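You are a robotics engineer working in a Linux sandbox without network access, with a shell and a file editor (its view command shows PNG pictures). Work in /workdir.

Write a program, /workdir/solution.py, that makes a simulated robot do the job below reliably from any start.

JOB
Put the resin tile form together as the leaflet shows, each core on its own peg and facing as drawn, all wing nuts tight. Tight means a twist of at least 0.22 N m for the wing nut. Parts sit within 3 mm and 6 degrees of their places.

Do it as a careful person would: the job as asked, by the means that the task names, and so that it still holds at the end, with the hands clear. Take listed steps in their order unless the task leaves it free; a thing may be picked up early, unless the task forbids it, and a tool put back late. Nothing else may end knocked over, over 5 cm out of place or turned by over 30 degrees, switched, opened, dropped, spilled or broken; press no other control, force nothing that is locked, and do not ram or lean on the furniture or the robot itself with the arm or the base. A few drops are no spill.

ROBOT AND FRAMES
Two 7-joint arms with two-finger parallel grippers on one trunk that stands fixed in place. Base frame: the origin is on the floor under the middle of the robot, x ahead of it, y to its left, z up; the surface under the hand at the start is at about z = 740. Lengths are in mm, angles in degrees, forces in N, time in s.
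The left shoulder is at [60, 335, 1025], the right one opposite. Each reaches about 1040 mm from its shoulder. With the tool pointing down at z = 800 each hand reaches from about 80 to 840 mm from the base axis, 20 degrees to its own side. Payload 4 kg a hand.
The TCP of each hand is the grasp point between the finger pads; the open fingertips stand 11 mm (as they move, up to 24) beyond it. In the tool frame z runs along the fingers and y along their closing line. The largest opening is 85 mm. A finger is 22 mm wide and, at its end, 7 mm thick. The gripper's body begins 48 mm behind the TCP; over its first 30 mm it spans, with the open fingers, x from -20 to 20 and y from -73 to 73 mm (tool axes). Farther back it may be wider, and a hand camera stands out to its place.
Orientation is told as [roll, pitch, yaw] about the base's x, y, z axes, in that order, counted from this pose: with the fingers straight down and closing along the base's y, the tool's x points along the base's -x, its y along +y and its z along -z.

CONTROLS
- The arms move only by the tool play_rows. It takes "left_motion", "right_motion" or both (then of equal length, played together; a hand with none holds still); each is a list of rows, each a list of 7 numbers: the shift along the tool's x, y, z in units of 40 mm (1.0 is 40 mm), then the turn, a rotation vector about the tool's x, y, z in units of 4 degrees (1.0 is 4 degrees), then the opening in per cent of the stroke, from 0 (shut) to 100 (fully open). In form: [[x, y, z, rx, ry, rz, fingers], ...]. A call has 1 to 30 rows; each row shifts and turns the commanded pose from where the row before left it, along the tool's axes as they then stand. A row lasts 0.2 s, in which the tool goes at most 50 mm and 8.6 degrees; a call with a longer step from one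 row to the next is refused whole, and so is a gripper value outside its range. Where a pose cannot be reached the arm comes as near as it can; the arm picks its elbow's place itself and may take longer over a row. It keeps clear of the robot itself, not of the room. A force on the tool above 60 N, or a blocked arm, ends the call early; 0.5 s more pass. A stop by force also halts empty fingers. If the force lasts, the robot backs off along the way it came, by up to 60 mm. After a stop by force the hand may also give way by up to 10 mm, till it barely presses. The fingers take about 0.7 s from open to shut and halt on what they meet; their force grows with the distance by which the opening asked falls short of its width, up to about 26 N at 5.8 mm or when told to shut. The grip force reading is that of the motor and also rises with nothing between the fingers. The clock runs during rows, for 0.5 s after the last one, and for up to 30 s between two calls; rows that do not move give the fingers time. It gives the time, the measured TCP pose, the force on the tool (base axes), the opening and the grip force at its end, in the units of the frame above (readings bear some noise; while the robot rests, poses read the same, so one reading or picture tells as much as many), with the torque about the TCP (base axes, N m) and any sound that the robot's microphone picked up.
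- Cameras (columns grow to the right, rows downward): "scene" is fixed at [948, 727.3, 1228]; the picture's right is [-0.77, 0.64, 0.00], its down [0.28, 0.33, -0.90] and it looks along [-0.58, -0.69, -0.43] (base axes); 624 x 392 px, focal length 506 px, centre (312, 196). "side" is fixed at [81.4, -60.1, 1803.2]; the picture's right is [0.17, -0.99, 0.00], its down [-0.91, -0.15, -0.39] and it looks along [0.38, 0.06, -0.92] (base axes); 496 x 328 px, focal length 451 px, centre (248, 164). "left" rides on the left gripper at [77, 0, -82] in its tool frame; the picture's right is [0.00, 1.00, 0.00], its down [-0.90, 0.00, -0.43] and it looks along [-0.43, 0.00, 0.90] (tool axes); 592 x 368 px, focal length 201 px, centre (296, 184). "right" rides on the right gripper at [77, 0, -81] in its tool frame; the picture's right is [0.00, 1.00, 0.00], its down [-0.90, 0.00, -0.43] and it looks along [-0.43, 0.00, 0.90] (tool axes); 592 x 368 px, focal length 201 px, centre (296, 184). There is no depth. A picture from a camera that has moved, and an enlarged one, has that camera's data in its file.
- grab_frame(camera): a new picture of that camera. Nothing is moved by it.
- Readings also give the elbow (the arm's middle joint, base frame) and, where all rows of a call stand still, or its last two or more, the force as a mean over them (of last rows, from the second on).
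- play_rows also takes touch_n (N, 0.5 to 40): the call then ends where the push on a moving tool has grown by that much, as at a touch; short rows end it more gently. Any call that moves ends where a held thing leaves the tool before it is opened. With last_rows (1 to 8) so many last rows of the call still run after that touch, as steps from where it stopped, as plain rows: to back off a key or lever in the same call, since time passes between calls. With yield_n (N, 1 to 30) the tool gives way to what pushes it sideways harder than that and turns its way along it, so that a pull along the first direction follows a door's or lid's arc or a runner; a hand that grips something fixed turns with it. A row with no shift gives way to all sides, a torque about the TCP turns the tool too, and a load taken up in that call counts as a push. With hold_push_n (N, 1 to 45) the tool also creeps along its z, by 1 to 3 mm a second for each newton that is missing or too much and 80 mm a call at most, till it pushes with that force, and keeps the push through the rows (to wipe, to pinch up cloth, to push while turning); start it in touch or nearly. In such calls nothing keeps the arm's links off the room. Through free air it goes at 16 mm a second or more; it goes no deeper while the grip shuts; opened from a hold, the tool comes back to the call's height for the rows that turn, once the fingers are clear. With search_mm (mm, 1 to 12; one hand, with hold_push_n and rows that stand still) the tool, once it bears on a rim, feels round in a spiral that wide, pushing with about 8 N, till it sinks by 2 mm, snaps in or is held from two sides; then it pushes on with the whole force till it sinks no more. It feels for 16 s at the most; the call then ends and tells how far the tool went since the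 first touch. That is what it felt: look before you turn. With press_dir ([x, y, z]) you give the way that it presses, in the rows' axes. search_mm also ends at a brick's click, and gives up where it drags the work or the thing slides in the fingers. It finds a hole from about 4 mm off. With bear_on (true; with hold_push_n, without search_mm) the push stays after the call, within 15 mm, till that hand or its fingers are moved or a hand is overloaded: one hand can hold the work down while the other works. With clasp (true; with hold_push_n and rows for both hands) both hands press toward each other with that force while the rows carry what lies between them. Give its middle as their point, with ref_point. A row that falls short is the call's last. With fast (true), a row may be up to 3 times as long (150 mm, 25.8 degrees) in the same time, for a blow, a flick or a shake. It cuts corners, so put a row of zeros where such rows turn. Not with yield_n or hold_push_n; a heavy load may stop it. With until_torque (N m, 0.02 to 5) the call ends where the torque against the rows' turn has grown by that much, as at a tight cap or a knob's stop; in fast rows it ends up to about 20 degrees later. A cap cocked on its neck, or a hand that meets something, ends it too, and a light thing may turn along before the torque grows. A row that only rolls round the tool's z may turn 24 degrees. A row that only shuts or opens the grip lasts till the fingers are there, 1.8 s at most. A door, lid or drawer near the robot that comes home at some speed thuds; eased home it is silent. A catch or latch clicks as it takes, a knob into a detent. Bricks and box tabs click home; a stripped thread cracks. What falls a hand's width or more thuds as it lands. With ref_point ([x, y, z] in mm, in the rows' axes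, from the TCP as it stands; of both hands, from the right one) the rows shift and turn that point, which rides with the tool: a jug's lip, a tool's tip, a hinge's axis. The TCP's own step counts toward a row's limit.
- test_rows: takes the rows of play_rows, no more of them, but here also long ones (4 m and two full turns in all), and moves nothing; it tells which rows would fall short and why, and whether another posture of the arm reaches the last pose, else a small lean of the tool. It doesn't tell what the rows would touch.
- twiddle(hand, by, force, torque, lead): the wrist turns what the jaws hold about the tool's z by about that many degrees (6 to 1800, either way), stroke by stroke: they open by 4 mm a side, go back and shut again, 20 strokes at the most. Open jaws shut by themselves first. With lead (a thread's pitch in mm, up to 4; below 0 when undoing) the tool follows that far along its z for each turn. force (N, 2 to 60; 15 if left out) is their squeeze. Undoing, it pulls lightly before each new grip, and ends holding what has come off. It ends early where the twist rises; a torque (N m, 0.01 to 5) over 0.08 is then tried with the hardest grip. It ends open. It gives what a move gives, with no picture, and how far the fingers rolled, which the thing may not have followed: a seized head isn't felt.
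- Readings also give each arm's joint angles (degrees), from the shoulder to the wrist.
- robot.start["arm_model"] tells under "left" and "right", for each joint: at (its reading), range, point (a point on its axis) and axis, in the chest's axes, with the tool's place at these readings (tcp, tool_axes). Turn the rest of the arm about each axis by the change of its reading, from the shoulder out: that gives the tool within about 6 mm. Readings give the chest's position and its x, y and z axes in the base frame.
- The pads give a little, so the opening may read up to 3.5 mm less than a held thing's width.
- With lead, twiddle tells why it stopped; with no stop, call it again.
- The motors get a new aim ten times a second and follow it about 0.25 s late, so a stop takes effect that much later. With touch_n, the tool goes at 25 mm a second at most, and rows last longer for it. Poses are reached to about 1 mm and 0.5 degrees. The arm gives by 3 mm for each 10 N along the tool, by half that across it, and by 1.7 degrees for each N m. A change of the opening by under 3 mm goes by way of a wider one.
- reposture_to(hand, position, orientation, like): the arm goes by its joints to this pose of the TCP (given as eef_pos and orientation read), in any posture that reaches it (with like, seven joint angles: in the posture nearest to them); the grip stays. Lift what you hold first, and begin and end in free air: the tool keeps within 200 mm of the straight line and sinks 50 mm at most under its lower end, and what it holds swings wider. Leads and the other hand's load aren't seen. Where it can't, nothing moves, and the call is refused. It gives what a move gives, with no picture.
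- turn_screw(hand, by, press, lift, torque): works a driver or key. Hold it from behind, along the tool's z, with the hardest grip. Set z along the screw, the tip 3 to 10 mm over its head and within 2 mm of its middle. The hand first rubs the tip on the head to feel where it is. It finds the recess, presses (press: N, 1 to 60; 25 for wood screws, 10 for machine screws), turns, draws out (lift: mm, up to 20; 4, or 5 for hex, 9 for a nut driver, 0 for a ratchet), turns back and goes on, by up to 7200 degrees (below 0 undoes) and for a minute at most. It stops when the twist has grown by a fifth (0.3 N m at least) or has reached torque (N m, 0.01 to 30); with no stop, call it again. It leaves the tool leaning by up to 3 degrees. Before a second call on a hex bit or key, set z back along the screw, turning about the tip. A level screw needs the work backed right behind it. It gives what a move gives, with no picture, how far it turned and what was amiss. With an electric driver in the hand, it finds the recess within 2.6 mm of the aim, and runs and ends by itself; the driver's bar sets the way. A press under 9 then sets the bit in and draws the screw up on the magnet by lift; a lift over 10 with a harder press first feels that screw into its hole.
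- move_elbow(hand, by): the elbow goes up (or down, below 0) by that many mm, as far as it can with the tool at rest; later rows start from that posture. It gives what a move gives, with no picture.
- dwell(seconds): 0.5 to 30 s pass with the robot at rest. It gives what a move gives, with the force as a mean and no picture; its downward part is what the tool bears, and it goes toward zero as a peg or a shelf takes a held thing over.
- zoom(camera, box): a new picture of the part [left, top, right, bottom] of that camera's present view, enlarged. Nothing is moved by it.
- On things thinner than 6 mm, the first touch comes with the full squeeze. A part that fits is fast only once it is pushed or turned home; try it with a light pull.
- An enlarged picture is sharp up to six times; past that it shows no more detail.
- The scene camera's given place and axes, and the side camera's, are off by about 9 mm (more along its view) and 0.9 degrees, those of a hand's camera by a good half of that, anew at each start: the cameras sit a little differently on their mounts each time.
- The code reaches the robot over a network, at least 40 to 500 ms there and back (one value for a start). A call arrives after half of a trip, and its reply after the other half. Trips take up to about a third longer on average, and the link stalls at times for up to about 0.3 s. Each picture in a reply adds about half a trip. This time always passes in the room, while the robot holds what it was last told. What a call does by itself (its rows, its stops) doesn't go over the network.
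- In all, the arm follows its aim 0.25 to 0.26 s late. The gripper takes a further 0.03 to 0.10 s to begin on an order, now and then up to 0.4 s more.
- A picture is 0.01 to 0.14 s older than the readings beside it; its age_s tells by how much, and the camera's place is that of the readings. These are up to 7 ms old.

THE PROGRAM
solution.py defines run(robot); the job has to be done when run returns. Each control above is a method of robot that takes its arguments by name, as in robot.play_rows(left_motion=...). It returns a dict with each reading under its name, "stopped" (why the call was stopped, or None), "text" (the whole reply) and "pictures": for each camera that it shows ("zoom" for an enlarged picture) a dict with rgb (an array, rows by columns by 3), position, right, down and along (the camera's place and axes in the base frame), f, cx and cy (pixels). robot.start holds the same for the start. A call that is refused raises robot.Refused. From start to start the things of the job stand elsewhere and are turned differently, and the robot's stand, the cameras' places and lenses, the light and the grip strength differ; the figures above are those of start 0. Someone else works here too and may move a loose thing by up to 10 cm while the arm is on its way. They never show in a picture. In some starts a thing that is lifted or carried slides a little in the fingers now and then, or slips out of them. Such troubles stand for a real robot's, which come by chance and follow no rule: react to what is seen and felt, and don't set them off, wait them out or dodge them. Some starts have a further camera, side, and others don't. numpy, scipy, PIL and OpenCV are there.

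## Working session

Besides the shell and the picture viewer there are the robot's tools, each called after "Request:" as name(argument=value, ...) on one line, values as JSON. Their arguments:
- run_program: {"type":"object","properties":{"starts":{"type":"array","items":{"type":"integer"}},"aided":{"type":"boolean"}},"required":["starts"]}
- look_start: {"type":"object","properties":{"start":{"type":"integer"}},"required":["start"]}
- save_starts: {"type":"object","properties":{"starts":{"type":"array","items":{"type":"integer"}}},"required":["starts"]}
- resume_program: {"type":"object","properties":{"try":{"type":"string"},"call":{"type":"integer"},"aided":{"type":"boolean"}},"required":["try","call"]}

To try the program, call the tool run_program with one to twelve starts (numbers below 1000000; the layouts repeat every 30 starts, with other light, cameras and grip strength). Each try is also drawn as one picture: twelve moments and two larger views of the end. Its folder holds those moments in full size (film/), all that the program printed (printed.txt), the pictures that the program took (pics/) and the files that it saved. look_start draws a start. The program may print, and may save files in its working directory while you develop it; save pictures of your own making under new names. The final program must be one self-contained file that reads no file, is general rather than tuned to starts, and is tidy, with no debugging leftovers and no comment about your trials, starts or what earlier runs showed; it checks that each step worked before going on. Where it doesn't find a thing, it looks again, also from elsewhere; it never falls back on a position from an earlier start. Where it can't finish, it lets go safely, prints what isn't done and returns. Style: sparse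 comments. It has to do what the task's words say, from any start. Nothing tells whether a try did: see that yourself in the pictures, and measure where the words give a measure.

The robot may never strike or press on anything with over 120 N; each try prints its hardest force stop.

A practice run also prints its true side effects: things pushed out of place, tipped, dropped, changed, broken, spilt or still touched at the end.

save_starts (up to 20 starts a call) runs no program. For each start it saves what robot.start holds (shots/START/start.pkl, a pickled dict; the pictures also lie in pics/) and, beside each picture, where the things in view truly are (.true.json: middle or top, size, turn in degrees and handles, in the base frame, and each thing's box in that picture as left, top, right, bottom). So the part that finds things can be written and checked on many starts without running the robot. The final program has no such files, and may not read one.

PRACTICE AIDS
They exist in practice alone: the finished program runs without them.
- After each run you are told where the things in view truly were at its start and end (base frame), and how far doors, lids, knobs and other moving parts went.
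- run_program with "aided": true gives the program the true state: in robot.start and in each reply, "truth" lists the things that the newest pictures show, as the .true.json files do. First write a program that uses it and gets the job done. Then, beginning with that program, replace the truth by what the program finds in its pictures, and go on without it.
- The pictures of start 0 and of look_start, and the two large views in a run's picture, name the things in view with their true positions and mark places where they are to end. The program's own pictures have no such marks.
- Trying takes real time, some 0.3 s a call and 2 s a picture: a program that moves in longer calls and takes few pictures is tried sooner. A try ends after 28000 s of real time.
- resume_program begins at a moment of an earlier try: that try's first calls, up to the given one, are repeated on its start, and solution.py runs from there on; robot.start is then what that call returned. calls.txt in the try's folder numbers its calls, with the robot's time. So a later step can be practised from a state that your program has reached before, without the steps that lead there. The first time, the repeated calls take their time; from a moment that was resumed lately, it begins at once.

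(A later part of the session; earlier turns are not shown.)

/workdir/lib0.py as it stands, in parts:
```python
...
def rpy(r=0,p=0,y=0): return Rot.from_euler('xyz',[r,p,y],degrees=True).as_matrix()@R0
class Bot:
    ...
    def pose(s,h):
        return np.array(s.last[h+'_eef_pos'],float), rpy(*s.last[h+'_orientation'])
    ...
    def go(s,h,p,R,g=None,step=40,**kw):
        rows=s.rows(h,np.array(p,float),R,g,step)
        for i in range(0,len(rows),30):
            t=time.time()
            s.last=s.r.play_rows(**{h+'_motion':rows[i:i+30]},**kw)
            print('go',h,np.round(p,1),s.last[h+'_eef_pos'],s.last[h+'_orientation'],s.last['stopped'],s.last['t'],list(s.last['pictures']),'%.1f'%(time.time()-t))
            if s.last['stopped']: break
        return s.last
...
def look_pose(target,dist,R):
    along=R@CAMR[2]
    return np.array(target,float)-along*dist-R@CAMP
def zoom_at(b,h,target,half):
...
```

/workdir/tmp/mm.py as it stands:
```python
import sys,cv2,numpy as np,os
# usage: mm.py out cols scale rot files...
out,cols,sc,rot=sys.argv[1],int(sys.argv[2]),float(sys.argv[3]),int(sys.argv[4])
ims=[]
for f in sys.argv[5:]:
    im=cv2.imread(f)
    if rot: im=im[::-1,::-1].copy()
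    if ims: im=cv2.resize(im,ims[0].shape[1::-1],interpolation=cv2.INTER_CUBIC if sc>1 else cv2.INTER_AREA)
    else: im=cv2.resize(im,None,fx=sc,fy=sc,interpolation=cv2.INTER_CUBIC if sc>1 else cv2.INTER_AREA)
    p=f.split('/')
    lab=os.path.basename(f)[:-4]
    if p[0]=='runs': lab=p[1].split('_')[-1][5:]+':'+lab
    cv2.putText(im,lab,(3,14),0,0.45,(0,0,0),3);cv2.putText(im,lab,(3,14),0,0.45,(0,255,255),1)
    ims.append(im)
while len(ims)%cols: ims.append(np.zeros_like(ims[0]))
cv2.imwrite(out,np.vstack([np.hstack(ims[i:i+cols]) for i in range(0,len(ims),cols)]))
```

```bash
cd /workdir; ls runs/*5_start0; cat runs/*5_start0/printed.txt
```

```text
cal0.pkl
calls.txt
film
film.png
pics
printed.txt
solution.py
go right [ 400 -450 1072] [399.5, -450.4, 1071.7] [0.1, -0.1, 0.0] None 2.4 [] 1.6
go left [507.2   0.  952.6] [508.0, 0.3, 953.6] [0.3, 24.9, 0.2] None 3.9 [] 1.2
[20.7, 60.4, -35.1, 35.9, 13.5, 108.0, 137.0] [40.0, -330.0]
zoom 0.9250767230987549
go left [442.1   0.  922.7] [440.5, -0.9, 921.1] [-0.2, 0.1, -0.2] None 5.8 [] 1.0
[20.7, 37.3, -34.1, 84.5, 21.8, 64.9, 121.6] [80.0, -360.0]
zoom 1.234267234802246
go left [474.1 -72.2 924.3] [471.6, -64.6, 924.1] [22.1, 13.3, -0.4] None 8.1 [] 1.8
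[45.2, 66.7, -10.5, 21.9, 15.3, 116.8, 135.4] [40.0, -320.0]
zoom 0.9815449714660645
go left [474.1  72.2 924.3] [475.5, 72.4, 924.1] [-25.0, 15.1, 0.2] None 11.3 [] 2.2
[-2.8, 38.7, -28.6, 87.6, -12.7, 62.1, 161.9] [70.0, -360.0]
zoom 1.3087379932403564
go left [456.3   4.3 960.6] [455.8, 3.5, 960.9] [0.0, 9.8, 45.1] None 13.6 [] 1.6
[27.2, 33.3, -10.9, 78.1, -4.0, 70.5, 99.9] [120.0, -310.0]
zoom 1.042785406112671
go left [452.   17.2 988.9] [451.4, 17.3, 989.2] [0.2, 14.7, 89.9] None 16.1 [] 1.8
[29.7, 23.5, -1.4, 89.4, -14.0, 60.3, 65.4] [170.0, -280.0]
zoom 0.8863639831542969
go left [471.2 -19.2 958.8] [471.0, -18.8, 959.2] [0.1, 0.3, 135.1] None 19.1 [] 1.6
[47.1, 34.8, 12.4, 74.5, -7.6, 71.2, 10.5] [210.0, -220.0]
zoom 1.1809487342834473
go left [437.9   0.  931.7] [437.7, -0.1, 932.6] [-0.1, 9.9, 179.9] None 21.4 [] 1.2
[63.7, 28.6, 27.4, 94.3, -8.0, 52.5, -35.5] [270.0, -180.0]
zoom 1.0279450416564941
go left [452.  -40.1 985.9] [452.6, -39.8, 985.2] [-0.2, 0.1, 89.8] None 25.0 [] 2.6
[44.5, 33.8, 2.3, 71.0, -1.3, 75.1, 48.0] [160.0, -260.0]
zoom 1.1200077533721924
go left [ 381.8    0.  1049. ] [382.0, -0.1, 1049.1] [0.0, 0.2, 0.2] None 28.4 [] 2.3
[33.6, 22.6, -18.1, 78.9, 6.8, 79.8, 128.2] [90.0, -360.0]
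zoom 0.8925001621246338
[382.0, -0.0, 1049.1] [0.0, 0.2, 0.1] 29.8
[382.0, -0.0, 1049.1] [0.0, 0.2, 0.1] 30.6
[382.0, -0.0, 1049.1] [0.0, 0.2, 0.1] 31.5
x [382.0, -0.0, 1049.1] [0.0, 0.2, 0.1] 32.3
x [381.2, -0.7, 1049.1] [0.0, 0.2, 0.1] 33.2
x [381.3, -0.7, 1049.0] [0.0, 0.2, 0.1] 34.0
x [381.3, -0.7, 1049.0] [0.0, 0.2, 0.1] 34.9
[381.3, -0.7, 1049.0] [0.0, 0.2, 0.1] 37.5
go left [ 3.813e+02 -7.000e-01  1.049e+03] [380.8, -0.2, 1049.1] [0.0, 0.2, 0.1] None 38.8 [] 1.6
42.2 0.1
go left [ 3.8080e+02 -2.0000e-01  1.0491e+03] [380.8, -0.2, 1049.0] [0.0, 0.2, 0.1] None 40.5 [] 0.7
17.2 0.1
go left [ 3.808e+02 -2.000e-01  1.049e+03] [380.8, -0.2, 1049.0] [0.0, 0.2, 0.1] None 42.0 [] 0.7
0.0 19.6
go left [ 400  450 1072] [400.0, 449.4, 1072.7] [-0.2, -0.1, 0.0] None 46.2 [] 2.9
go right [507.2   0.  952.6] [507.5, 1.2, 953.4] [-0.3, 25.3, -0.2] None 49.1 [] 2.2
[16.8, 65.8, -60.6, 34.7, 33.6, 111.7, 128.7] [330.0, -50.0]
zoom 0.9305860996246338
go right [442.1   0.  922.7] [442.4, -2.2, 921.4] [0.1, -0.5, -0.2] None 51.0 [] 1.0
[8.1, 47.2, -62.0, 84.6, 42.9, 73.5, 105.3] [360.0, -80.0]
zoom 0.8303415775299072
go right [474.1  72.2 924.3] [470.3, 63.6, 923.7] [-21.5, 13.2, 0.7] None 53.2 [] 1.3
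[41.0, 67.6, -35.0, 24.0, 34.9, 117.2, 129.5] [320.0, -40.0]
zoom 0.977114200592041
go right [474.1 -72.2 924.3] [474.0, -72.0, 925.2] [24.6, 14.8, 0.0] None 55.8 [] 1.2
[-16.6, 48.8, -58.5, 87.1, 13.0, 62.1, 140.3] [360.0, -70.0]
zoom 0.8047313690185547
go right [456.3  -4.3 960.6] [456.7, -4.9, 960.8] [0.0, 10.0, -45.3] None 58.1 [] 1.1
[12.3, 38.1, -38.0, 77.4, 13.0, 71.5, 86.6] [310.0, -120.0]
zoom 0.942462682723999
go right [452.  -17.2 988.9] [451.5, -16.9, 988.5] [-0.2, 15.4, -90.1] None 60.4 [] 1.2
[10.0, 26.6, -30.5, 89.2, 0.9, 58.3, 52.7] [280.0, -170.0]
zoom 1.2259712219238281
go right [471.2  19.2 958.8] [471.9, 19.1, 958.7] [0.0, -0.2, -135.2] None 62.7 [] 1.3
[33.5, 36.1, -12.1, 72.9, 7.4, 72.0, -0.8] [220.0, -210.0]
zoom 0.8837954998016357
go right [437.9  -0.  931.7] [436.9, -0.4, 931.3] [0.0, 10.4, -179.7] None 65.0 [] 1.2
[46.7, 27.0, 1.7, 94.4, 8.3, 51.5, -49.7] [180.0, -270.0]
zoom 0.9769134521484375
go right [452.   40.1 985.9] [452.9, 40.1, 985.9] [-0.1, 0.0, -90.0] None 68.5 [] 1.8
[30.8, 36.2, -23.2, 69.7, 13.7, 76.8, 37.0] [260.0, -160.0]
zoom 1.28092622756958
go right [ 381.8    0.  1049. ] [382.4, 0.7, 1049.5] [0.0, 0.1, -0.2] None 72.8 [] 2.0
[16.5, 28.4, -47.9, 78.0, 20.8, 82.6, 116.3] [320.0, -90.0]
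zoom 0.9116823673248291
go right [3.8240e+02 7.0000e-01 1.0495e+03] [382.4, 0.8, 1049.7] [0.0, 0.1, -0.2] None 75.2 [] 1.0
42.0 0.1
go right [3.8240e+02 8.0000e-01 1.0497e+03] [382.4, 0.8, 1049.7] [0.0, 0.1, -0.2] None 76.6 [] 0.7
17.9 0.1
go right [3.8240e+02 8.0000e-01 1.0497e+03] [382.4, 0.8, 1049.7] [0.0, 0.1, -0.2] None 77.9 [] 0.7
0.0 21.6
go right [ 400 -450 1072] [402.1, -451.1, 1072.8] [0.4, -0.1, 0.2] None 81.5 [] 2.6
total 79.23212933540344
```

```bash
cd /workdir; P=runs/005_start0/pics; python3 tmp/mm.py tmp/a.png 3 1 0 $(ls $P/*zoom.png | sed -n '1,3p;6p;8p;10,14p;15p;25p')
```

```text
(no output)
```

View /workdir/tmp/a.png

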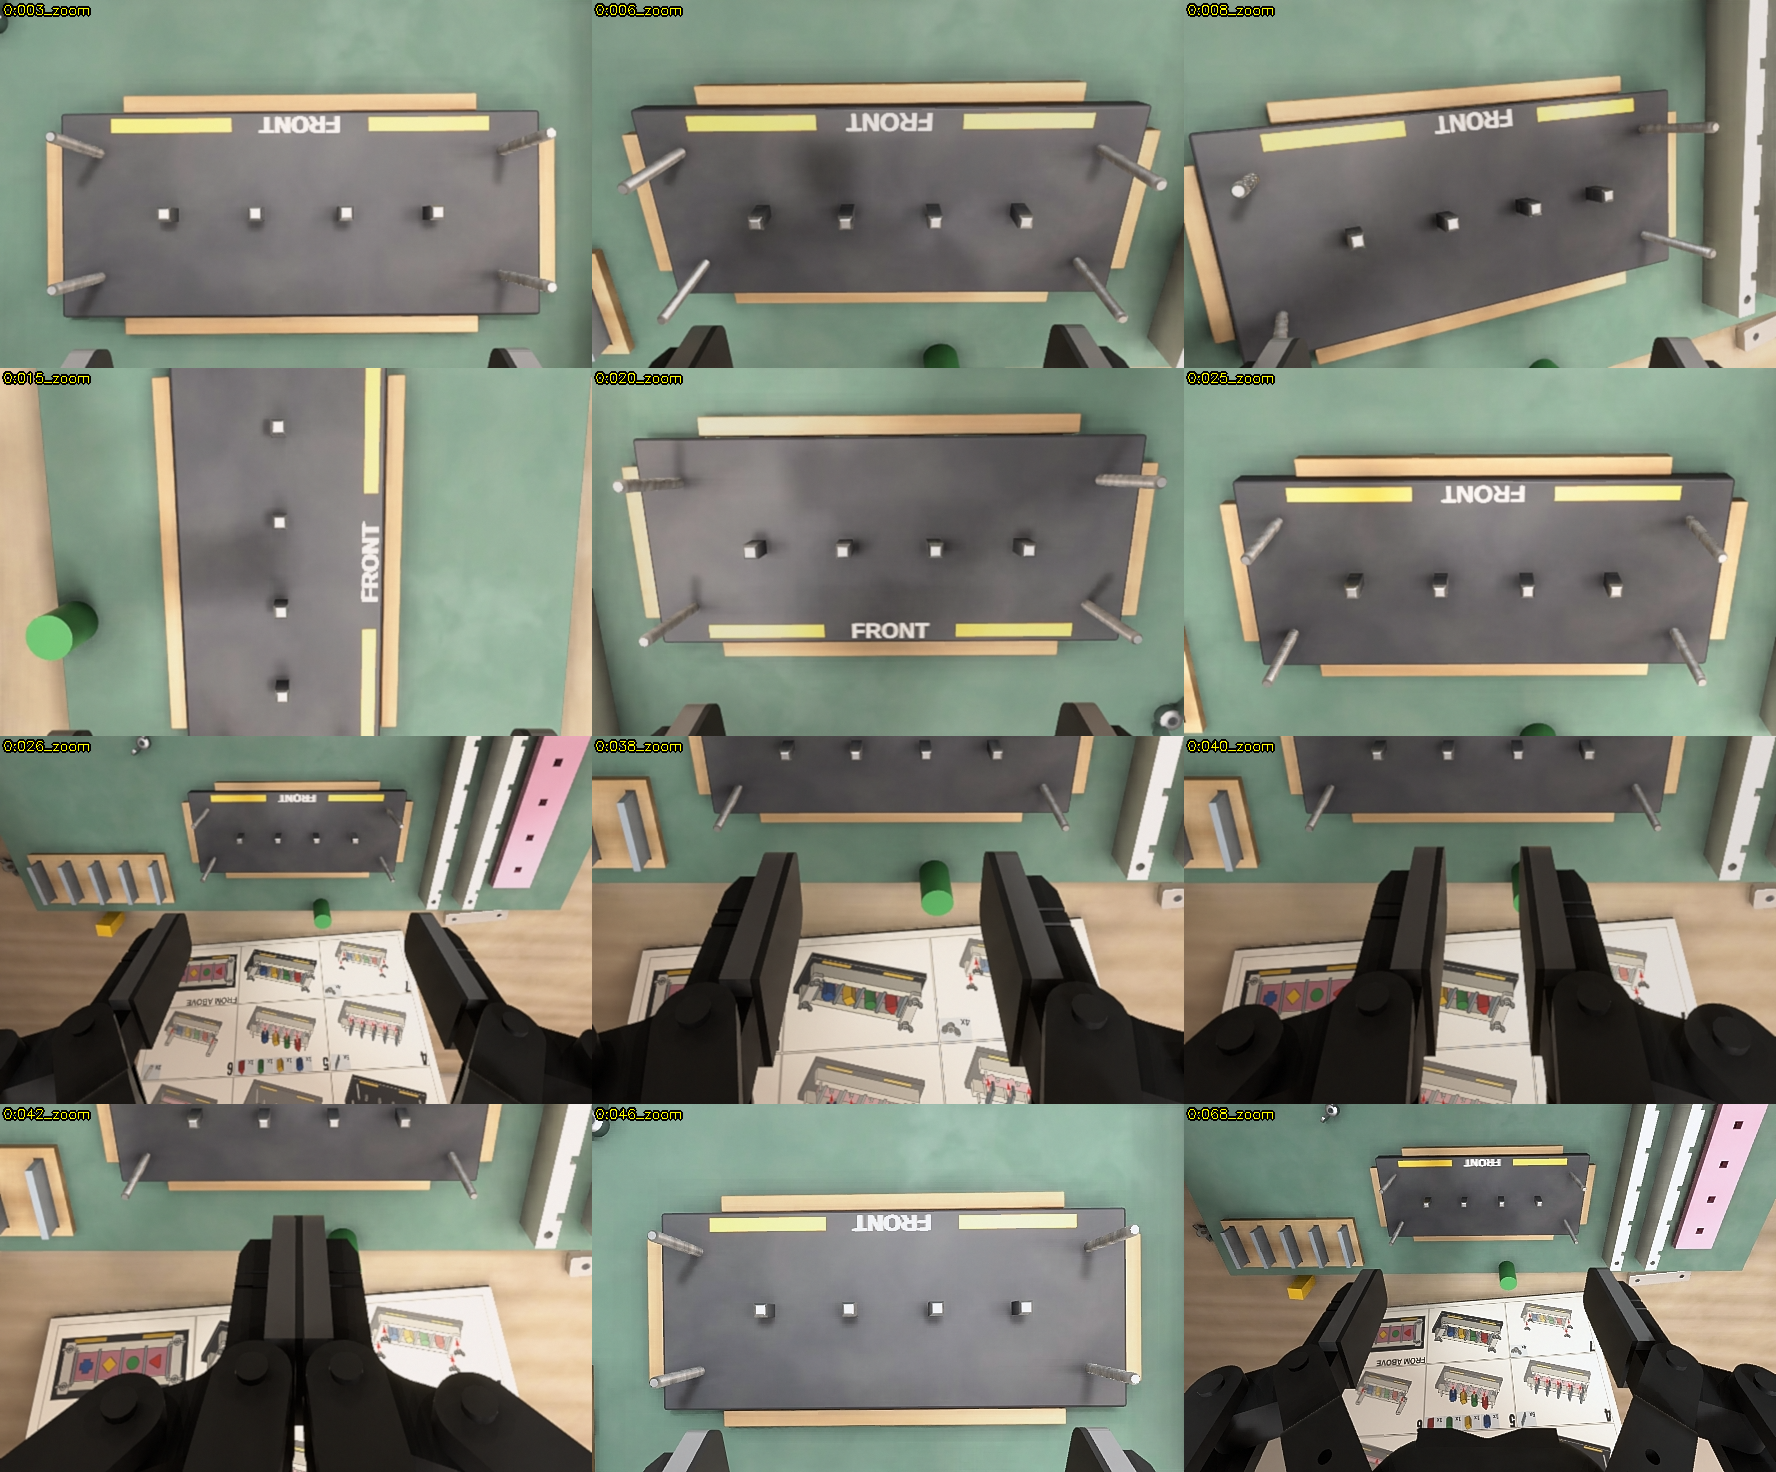

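```bash
cd /workdir; cat > tmp/ba0.py <<'E'
import pickle,numpy as np,cv2
from scipy.optimize import least_squares
from scipy.spatial.transform import Rotation as Rot
from scipy.ndimage import map_coordinates
np.set_printoptions(precision=2,suppress=True,linewidth=150)
pics=pickle.load(open('runs/005_start0/cal0.pkl','rb'))
views=pics[:10]+pics[14:24]
def axes(p): 
    A=np.array([p['right'],p['down'],p['along']]); U,_,V=np.linalg.svd(A); return U@V
def proj(p,X,cal=np.zeros(8)):
    q=(np.atleast_2d(X)-p['position'])@axes(p).T
    q=Rot.from_rotvec(np.radians(cal[3:6])).apply(q-cal[:3])
    n=q[:,:2]/q[:,2:]; n=n*(1+cal[6]*.01+cal[7]*.01*(n**2).sum(1,keepdims=True))
    return n*p['f']+[p['cx']-.5,p['cy']-.5]
def back(p,uv,z):
    d=np.c_[(np.atleast_2d(uv)-[p['cx'],p['cy']])/p['f'],np.ones(len(np.atleast_2d(uv)))]@axes(p)
    return p['position']+d*((z-p['position'][2])/d[:,2:])
obs=[]
for vi,p in enumerate(views):
    im=p['rgb'].astype(np.float32); r,g,b=im.transpose(2,0,1)
    m=((np.minimum(r,g)-b>35)&(abs(r-g)<0.12*r+4)).astype(np.uint8)
    n,l,st,ce=cv2.connectedComponentsWithStats(m)
    gray=(r+g)/2
    for i in range(1,n):
        if st[i,4]<300: continue
        x,y,w,h=st[i,:4]
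        if x==0 or y==0 or x+w==592 or y+h==368: continue
        W=back(p,np.argwhere(l==i)[:,::-1],767); c=W.mean(0)
        if abs(c[0]-402)>15 or abs(abs(c[1])-75)>15 or not 60<np.ptp(W[:,1])<80: continue
        rect=cv2.boxPoints(cv2.minAreaRect(W[:,:2].astype(np.float32)))
        rect=np.array(sorted(rect,key=lambda q:(q[1]>c[1],(q[0]>c[0])!=(q[1]>c[1]))))
        uv=proj(p,np.c_[rect,np.full(4,767)])
        for it in range(2):
          L=[]
          for k in range(4):
            a,bb=uv[k],uv[(k+1)%4]; t=(bb-a)/np.linalg.norm(bb-a); nn=np.array([-t[1],t[0]])
            s=np.linspace(.2,.8,15)[:,None]*(bb-a)+a; o=np.arange(-3,3.01,.25)
            P=s[:,None]+o[None,:,None]*nn
            v=map_coordinates(gray,[P[...,1],P[...,0]],order=1); d=np.abs(np.diff(v,axis=1))**2
            off=(d*(o[1:]-.125)).sum(1)/d.sum(1); E=s+off[:,None]*nn
            cc=E.mean(0); vv=np.linalg.svd(E-cc)[2][1] if np.linalg.norm(bb-a)>30 else nn
            L.append([*vv,-vv@cc])
          uv=np.array([np.cross(L[k-1],L[k]) for k in range(4)]); uv=uv[:,:2]/uv[:,2:]
        for k in range(4): obs.append((vi,k+4*int(c[1]>0),uv[k]))
    for k,y in enumerate([-75,-25,25,75]):
        u=proj(p,[452,y,785])[0].astype(int)
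        if not(20<u[0]<570 and 20<u[1]<348): continue
        win=gray[u[1]-18:u[1]+19,u[0]-18:u[0]+19]
        th=(np.median(win)+win.max()*2)/3
        w=np.clip(win-th,0,None); w=np.minimum(w,w.max()*.5)
        yy,xx=np.mgrid[-18:19,-18:19]
        obs.append((vi,8+k,u+np.array([(w*xx).sum(),(w*yy).sum()])/w.sum()))
X0=np.array([np.mean([back(views[v],uv,767 if k<8 else 785)[0] for v,kk,uv in obs if kk==k],0) for k in range(12)])
def res(x,lens):
    cal=x[:16].reshape(2,8).copy(); cal[:,6:]*=lens; X=x[16:].reshape(12,3)
    out=[]
    for vi in range(20):
        o=[q for q in obs if q[0]==vi]
        out.append((proj(views[vi],X[[q[1] for q in o]],cal[vi//10])-[q[2] for q in o]).ravel())
    return np.concatenate(out)
for lens in (0,1):
    s=least_squares(res,np.r_[np.zeros(16),X0.ravel()],args=(lens,),loss='soft_l1',f_scale=.3)
    print(s.x[:16].reshape(2,8)); print(s.x[16:].reshape(12,3).T); r=s.fun.reshape(-1,2); print('rms',np.sqrt((r**2).mean()),np.median(abs(r)))
    vs=np.array([q[0] for q in obs]); print(np.array([r[vs==v].mean(0) for v in range(20)]).T); print(np.array([r[vs==v].std(0) for v in range(20)]).T)
    if lens==0: np.save('tmp/cal0.npy',s.x)
for p in views[:3]+views[10:13]:
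    P,R=p['tcp']; print(R.T@(p['position']-P),(axes(p)@R).ravel()*100)
E
python3 tmp/ba0.py
```

```text
[[-2.12 -4.79  2.71 -0.27 -0.16  0.22 -8.47  9.29]
 [-1.14 -3.22 -5.8   0.16  0.39 -0.02 -2.96  2.9 ]]
[[ 407.15  415.35  414.7   406.52  405.94  414.22  413.54  405.25  458.59  459.03  459.42  458.89]
 [-111.18 -111.14  -40.95  -40.95   38.78   38.84  109.12  108.98  -75.24  -25.17   25.34   78.89]
 [ 770.53  770.43  770.43  770.64  770.53  770.46  770.46  770.63  771.9   781.59  784.31  777.  ]]
rms 10.404735080029845 0.5247592406638262
[[-0.75 -2.11 -2.03 -0.87 -1.77  5.6   1.05 -4.57  2.38  1.47  0.34 -0.52  0.81  0.5   0.06  3.58 -0.94 -1.37  4.3   0.25]
 [11.77  9.75 15.44 11.49  7.68  1.07 -0.12 -3.79 -2.23 33.34  7.79  3.28  2.44  4.79 -2.92  1.82 -1.42  0.09 -0.58 -1.62]]
[[ 4.91  4.07  8.12  2.03  9.92  1.05  1.42  6.91  2.92  9.3   1.67  3.71  3.59  6.9   0.99  8.85  1.98  2.49 11.29  1.08]
 [17.72 14.73 16.51 17.06 14.08  1.81  0.88  9.17  2.15  3.8  13.28  9.3   9.39 11.73  4.46  3.19  2.75  1.4   5.87  3.99]]
[[-2.39 -4.64  4.08 -0.3  -0.21  0.22 -0.38  0.23]
 [-1.17 -3.52 -3.24  0.22  0.39 -0.02 -0.2  -3.08]]
[[ 407.2   415.4   414.9   406.72  406.12  414.37  413.57  405.29  458.54  458.96  459.39  458.89]
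 [-111.03 -110.94  -40.79  -40.81   38.6    38.65  108.91  108.82  -75.08  -25.13   25.22   78.54]
 [ 770.49  770.43  770.54  770.74  770.66  770.62  770.56  770.68  771.53  781.33  784.54  777.57]]
rms 10.390583029990525 0.4918091840322347
[[-0.74 -2.01 -1.96 -0.82 -1.8   5.66  1.04 -4.53  2.33  1.31  0.38 -0.5   0.8   0.56  0.02  3.59 -0.89 -1.35  4.31  0.28]
 [11.81  9.72 15.41 11.48  7.68  1.13 -0.09 -3.81 -2.22 33.45  7.7   3.33  2.4   4.72 -2.96  1.8  -1.38  0.15 -0.59 -1.75]]
[[ 4.87  4.06  8.08  2.07  9.92  1.1   1.5   6.91  3.05  9.07  1.69  3.78  3.6   6.81  0.91  8.84  1.96  2.45 11.34  1.1 ]
 [17.64 14.75 16.46 17.02 14.04  1.95  0.83  9.17  2.09  3.93 13.25  9.13  9.5  11.69  4.48  3.17  2.79  1.32  5.99  4.05]]
[ 76.51  -0.95 -81.46] [ -0.52 100.     0.16 -90.42  -0.41 -42.71 -42.71  -0.37  90.42]
[ 76.04  -0.45 -81.97] [ -0.07 100.     0.03 -90.35  -0.05 -42.87 -42.87  -0.06  90.35]
[ 76.36  -0.12 -81.82] [ -0.13 100.     0.01 -90.27  -0.12 -43.02 -43.02  -0.07  90.27]
[ 76.85  -0.75 -81.14] [  0.05 100.    -0.02 -90.22   0.03 -43.13 -43.13   0.04  90.22]
[ 76.38  -0.43 -82.17] [  0.13 100.    -0.   -90.37   0.12 -42.82 -42.82   0.06  90.37]
[ 76.84  -0.67 -81.93] [ -0.15 100.     0.05 -90.3   -0.11 -42.97 -42.97  -0.1   90.3 ]
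```

```bash
cd /workdir; sed -i 's/u=proj(p,\[452,y,785\])/u=proj(p,[459,y,786],np.r_[[-2.1,-4.7,3,-.27,-.16,.22,0,0] if vi<10 else [-1.1,-3.2,-3,.16,.39,0,0,0]])/; s/u\[1\]-18:u\[1\]+19,u\[0\]-18:u\[0\]+19/u[1]-9:u[1]+10,u[0]-9:u[0]+10/; s/-18:19,-18:19/-9:10,-9:10/; s/^for p in views\[:3\]/for p in []/; s/+views\[10:13\]:/:/' tmp/ba0.py; python3 tmp/ba0.py
```

```text
[[ -0.88  -5.12   2.79  -0.24   0.09   0.17 -36.47   6.87]
 [ -0.86  -3.67  -5.95   0.26   0.44  -0.11   1.56   0.63]]
[[ 406.94  415.14  414.64  406.44  405.94  414.24  413.68  405.36  462.15  461.93  461.69  461.49]
 [-111.11 -111.05  -40.87  -40.87   38.91   38.95  109.26  109.13  -75.49  -25.47   24.55   74.61]
 [ 770.58  770.58  770.41  770.63  770.24  770.22  770.19  770.34  786.22  787.41  788.03  787.97]]
rms 4.018590505238046 0.3027061101462891
[[-0.08 -0.08 -3.38 -0.07  0.71  0.59  0.54 -3.95  0.03 -0.29  0.07  0.03  0.02  0.07  0.4   0.08  0.11 -0.45 -0.14 -0.03]
 [-0.25  0.06  6.85 -0.05 -0.41  0.59  0.26 -4.05 -0.27  0.08  0.02  0.24  0.38  0.    0.17 -0.32 -0.18 -0.68 -0.38  0.34]]
[[ 0.45  0.48  6.38  0.25  0.34  0.22  0.27  6.96  0.23  0.11  0.49  0.49  0.3   0.3   0.19  0.12  0.2   0.33  0.31  0.07]
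 [ 0.36  0.48 12.56  0.21  0.16  0.27  0.18  8.86  0.37  0.5   0.3   0.48  0.29  0.28  0.55  0.37  0.23  0.39  0.38  0.24]]
[[-0.91 -5.18  2.93 -0.25  0.08  0.15  0.41  1.05]
 [-0.85 -3.82 -5.53  0.26  0.44 -0.12  0.56 -0.43]]
[[ 407.18  415.34  414.86  406.7   406.2   414.46  413.94  405.66  462.09  461.86  461.63  461.46]
 [-110.47 -110.41  -40.63  -40.64   38.69   38.73  108.64  108.53  -75.11  -25.35   24.4    74.19]
 [ 770.4   770.41  770.35  770.57  770.22  770.21  770.07  770.22  785.99  787.25  787.9   787.8 ]]
rms 4.020678752910975 0.281294859100214
[[-0.07 -0.05 -3.37 -0.05  0.71  0.61  0.52 -3.95  0.04 -0.32  0.05  0.03 -0.02  0.08  0.37  0.09  0.13 -0.46 -0.15 -0.04]
 [-0.19  0.03  6.86 -0.03 -0.41  0.61  0.24 -4.06 -0.27  0.09  0.05  0.22  0.38 -0.01  0.18 -0.27 -0.17 -0.67 -0.36  0.29]]
[[ 0.48  0.46  6.37  0.21  0.38  0.24  0.3   6.96  0.25  0.19  0.46  0.45  0.31  0.34  0.19  0.13  0.23  0.33  0.28  0.1 ]
 [ 0.36  0.46 12.58  0.2   0.16  0.33  0.15  8.85  0.33  0.5   0.29  0.48  0.3   0.32  0.52  0.39  0.24  0.37  0.39  0.23]]
```

```bash
cd /workdir; sed -i "s/^            print('go'/            if VERB: print('go'/" lib0.py; echo "VERB=False" >> lib0.py; cat lib0.py > solution.py; cat >> solution.py <<'E'
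np.set_printoptions(precision=2,suppress=True)
def run(robot):
    b=Bot(robot); pics=[]
    rng=np.random.default_rng(0)
    h='left'
    def err(P,R):
        p,Ra=b.pose(h); return np.r_[p-P,np.degrees(Rot.from_matrix(Ra@R.T).as_rotvec())]
    still=[0,0,0,0,0,0,100]
    for mode in ('plain','still','dither'):
      print(mode)
      for k in range(4):
        P=np.array([460,0,900])+rng.uniform(-60,60,3); R=rpy(0,0,[90,0,90,45][k])
        b.go(h,P,R); out=[err(P,R)]
        for i in range(4):
            rows=b.rows(h,P,R)
            if mode=='still': rows+=[still]*3
            if mode=='dither':
                pts=[np.zeros(3)]+[np.array([1,1,1])*a for a in (2,-1.5,1,-.6)]+[np.zeros(3)]*3
                rows+=[[*map(float,(q-p)/40),0,0,0,100] for p,q in zip(pts,pts[1:])]
            b.last=robot.play_rows(left_motion=rows); out.append(err(P,R))
        b.last=robot.dwell(seconds=1); out.append(err(P,R))
        b.last=robot.play_rows(left_motion=[[0,0,5/40,0,0,0,100]]*3+[still]*2); out.append(err(P-[0,0,15],R))
        print(' '.join('[%.1f %.1f %.1f|%.1f]'%(*e[:3],np.linalg.norm(e[3:])) for e in out))
    def shots(h,T,half,oris,d=170):
        for o in oris:
            R=rpy(*o); b.go(h,look_pose(T,d,R)+R@np.array([-15,0,0]),R); b.last=robot.dwell(seconds=.5); pics.append(zoom_at(b,h,T,half))
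    shots('left',[426,118,825],30,[(0,20,0),(0,-25,0)])
    shots('left',[462,75,785],30,[(0,20,0),(0,-20,0)])
    shots('left',[335,195,789],40,[(0,20,0),(-25,0,0)])
    shots('left',[367,315,766],40,[(0,20,0),(-35,0,0)])
    shots('left',[620,294,750],60,[(0,0,180),(0,-30,180)])
    b.go('left',[400,450,1072],rpy())
    shots('right',[537,-205,770],60,[(0,0,-90),(0,-25,-90)])
    shots('right',[325,-457,750],30,[(0,20,0),(0,-20,-52)])
    shots('right',[525,-439,748],30,[(0,15,-90),(0,-20,-270)])
    b.go('right',[525,-439,950],rpy(0,0,-135))
    shots('right',[424,-456,765],40,[(0,20,0)])
    shots('right',[306,-271,780],40,[(0,20,0)])
    pickle.dump(pics,open('geo0.pkl','wb'))
E
```

```text
(no output)
```

Request:
run_program(starts=[0])

```text
start 0: the program ran to its end; ended at 232 s after 140 calls; force stops 0; side effects: none; picture: runs/006_start0/film.png
truly, at the start (base frame, mm): floor liner middle [442.0, 315.0, 766.0], turned 0.0 degrees; grooved wall middle [442.0, 195.0, 772.0], turned 0.0 degrees; clamp bar middle [354.0, 425.0, 758.0], turned 61.0 degrees; grooved wall middle [442.0, 247.0, 772.0], turned 0.0 degrees; clamp bar middle [620.0, 294.0, 745.0], turned 6.0 degrees; divider middle [537.0, -205.0, 768.0], turned -90.0 degrees; divider middle [537.0, -247.0, 768.0], turned -90.0 degrees; divider middle [537.0, -289.0, 768.0], turned -90.0 degrees; divider middle [537.0, -331.0, 768.0], turned -90.0 degrees; divider middle [537.0, -373.0, 768.0], turned -90.0 degrees; red triangle core middle [424.0, -456.0, 760.0], turned 162.0 degrees; green round core middle [590.0, 37.0, 775.0], turned -147.0 degrees; yellow diamond core middle [620.0, -302.0, 760.0], turned 128.0 degrees; blue cross core middle [306.0, -271.0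, 775.0], turned -19.0 degrees; wing nut middle [325.0, -457.0, 749.0], turned -52.0 degrees; wing nut middle [525.0, -439.0, 746.0], turned -152.0 degrees
truly, at the end (base frame, mm): floor liner middle [442.0, 315.0, 766.0], turned 0.0 degrees; grooved wall middle [442.0, 195.0, 772.0], turned 0.0 degrees; clamp bar middle [354.0, 425.0, 758.0], turned 61.0 degrees; grooved wall middle [442.0, 247.0, 772.0], turned 0.0 degrees; clamp bar middle [620.0, 294.0, 745.0], turned 6.0 degrees; divider middle [537.0, -205.0, 768.0], turned -90.0 degrees; divider middle [537.0, -247.0, 768.0], turned -90.0 degrees; divider middle [537.0, -289.0, 768.0], turned -90.0 degrees; divider middle [537.0, -331.0, 768.0], turned -90.0 degrees; divider middle [537.0, -373.0, 768.0], turned -90.0 degrees; red triangle core middle [424.0, -456.0, 760.0], turned 162.0 degrees; green round core middle [590.0, 37.0, 775.0], turned -147.0 degrees; yellow diamond core middle [620.0, -302.0, 760.0], turned 128.0 degrees; blue cross core middle [306.0, -271.0, 775.0], turned -19.0 degrees; wing nut middle [325.0, -457.0, 749.0], turned -52.0 degrees; wing nut middle [525.0, -439.0, 746.0], turned -152.0 degrees
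plain
[-0.3 -0.2 -1.0|0.1] [-0.0 0.0 0.3|0.2] [0.2 0.2 0.3|0.5] [-0.0 0.1 0.2|0.2] [-0.6 -1.1 0.4|0.4] [-0.6 -0.9 0.2|0.4] [-0.0 0.0 -0.6|0.5]
[-1.0 0.2 0.4|0.6] [0.1 -0.5 0.2|0.2] [0.8 0.3 -1.0|0.3] [0.0 -0.8 0.1|0.3] [-0.5 1.1 0.5|0.4] [-0.8 0.3 0.6|0.4] [-0.3 -0.3 0.3|0.4]
[0.0 -0.0 -1.0|0.5] [-0.1 0.5 0.6|0.4] [-0.1 0.4 0.2|0.6] [0.3 -0.5 -0.8|0.4] [-0.7 -0.0 0.9|0.4] [-0.7 -0.1 0.8|0.3] [0.2 0.3 0.6|0.3]
[0.2 -0.1 0.5|0.1] [0.1 -0.1 0.5|0.2] [-0.7 0.3 -1.2|0.2] [-0.0 -0.4 0.9|0.5] [-0.1 -0.3 -0.1|0.2] [-0.0 -0.3 -0.2|0.2] [0.5 -0.1 -0.8|0.2]
still
[-0.8 1.1 0.5|0.3] [0.1 0.2 -0.9|0.2] [0.3 -0.8 0.5|0.5] [0.0 -0.2 0.6|0.4] [0.0 -0.1 -0.6|0.2] [0.0 -0.1 -0.5|0.2] [-0.7 -0.0 -1.0|0.2]
[1.2 0.4 0.6|0.4] [-0.2 -0.1 0.1|0.3] [-0.1 0.1 0.3|0.3] [-0.7 -0.6 0.3|0.3] [0.1 0.0 -0.5|0.2] [0.2 0.0 -0.5|0.2] [0.5 -0.1 -0.5|0.3]
[-0.1 -0.5 0.3|0.6] [-0.4 0.6 0.4|0.5] [0.0 0.1 0.0|0.4] [-0.1 -0.0 0.2|0.4] [-0.4 -0.0 0.0|0.1] [-0.4 -0.0 0.0|0.1] [-0.2 -0.1 -0.2|0.2]
[0.6 0.6 -0.1|0.3] [-0.1 -0.5 -0.2|0.3] [-0.0 -0.3 0.8|0.2] [0.1 0.2 -0.4|0.3] [0.1 0.2 -0.5|0.3] [0.1 0.2 -0.4|0.3] [-0.2 -0.3 0.2|0.3]
dither
[-0.2 -0.5 -0.1|0.4] [0.4 0.8 0.5|0.1] [-0.9 -0.0 -0.4|0.1] [0.9 -0.3 0.7|0.4] [-0.6 0.5 -0.5|0.1] [-0.6 0.5 -0.5|0.1] [-0.6 0.2 -0.5|0.1]
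[-0.0 -0.1 0.0|0.3] [0.8 -0.2 0.4|0.6] [-0.3 0.2 0.5|0.2] [-0.8 -0.1 -0.7|0.2] [0.8 0.9 0.1|0.3] [0.8 0.9 0.0|0.3] [0.8 0.4 0.3|0.3]
[-0.5 -0.8 -0.1|0.3] [0.6 0.8 0.8|0.3] [-0.4 -0.2 -0.2|0.2] [-0.5 0.3 -0.0|0.2] [0.7 0.1 -0.4|0.2] [0.7 0.1 -0.5|0.2] [0.8 -0.4 -0.2|0.2]
[-0.2 0.5 -0.0|0.4] [0.0 -0.3 -0.3|0.2] [-0.7 -0.2 1.0|0.2] [0.7 0.8 -0.4|0.5] [-0.1 -0.1 -1.0|0.4] [-0.1 -0.1 -0.9|0.4] [-0.3 -0.4 -0.6|0.4]
```

```bash
cd /workdir; P=runs/006_start0/pics; python3 tmp/mm.py tmp/a.png 3 1 0 $(ls $P/*zoom.png)
```

```text
(no output)
```

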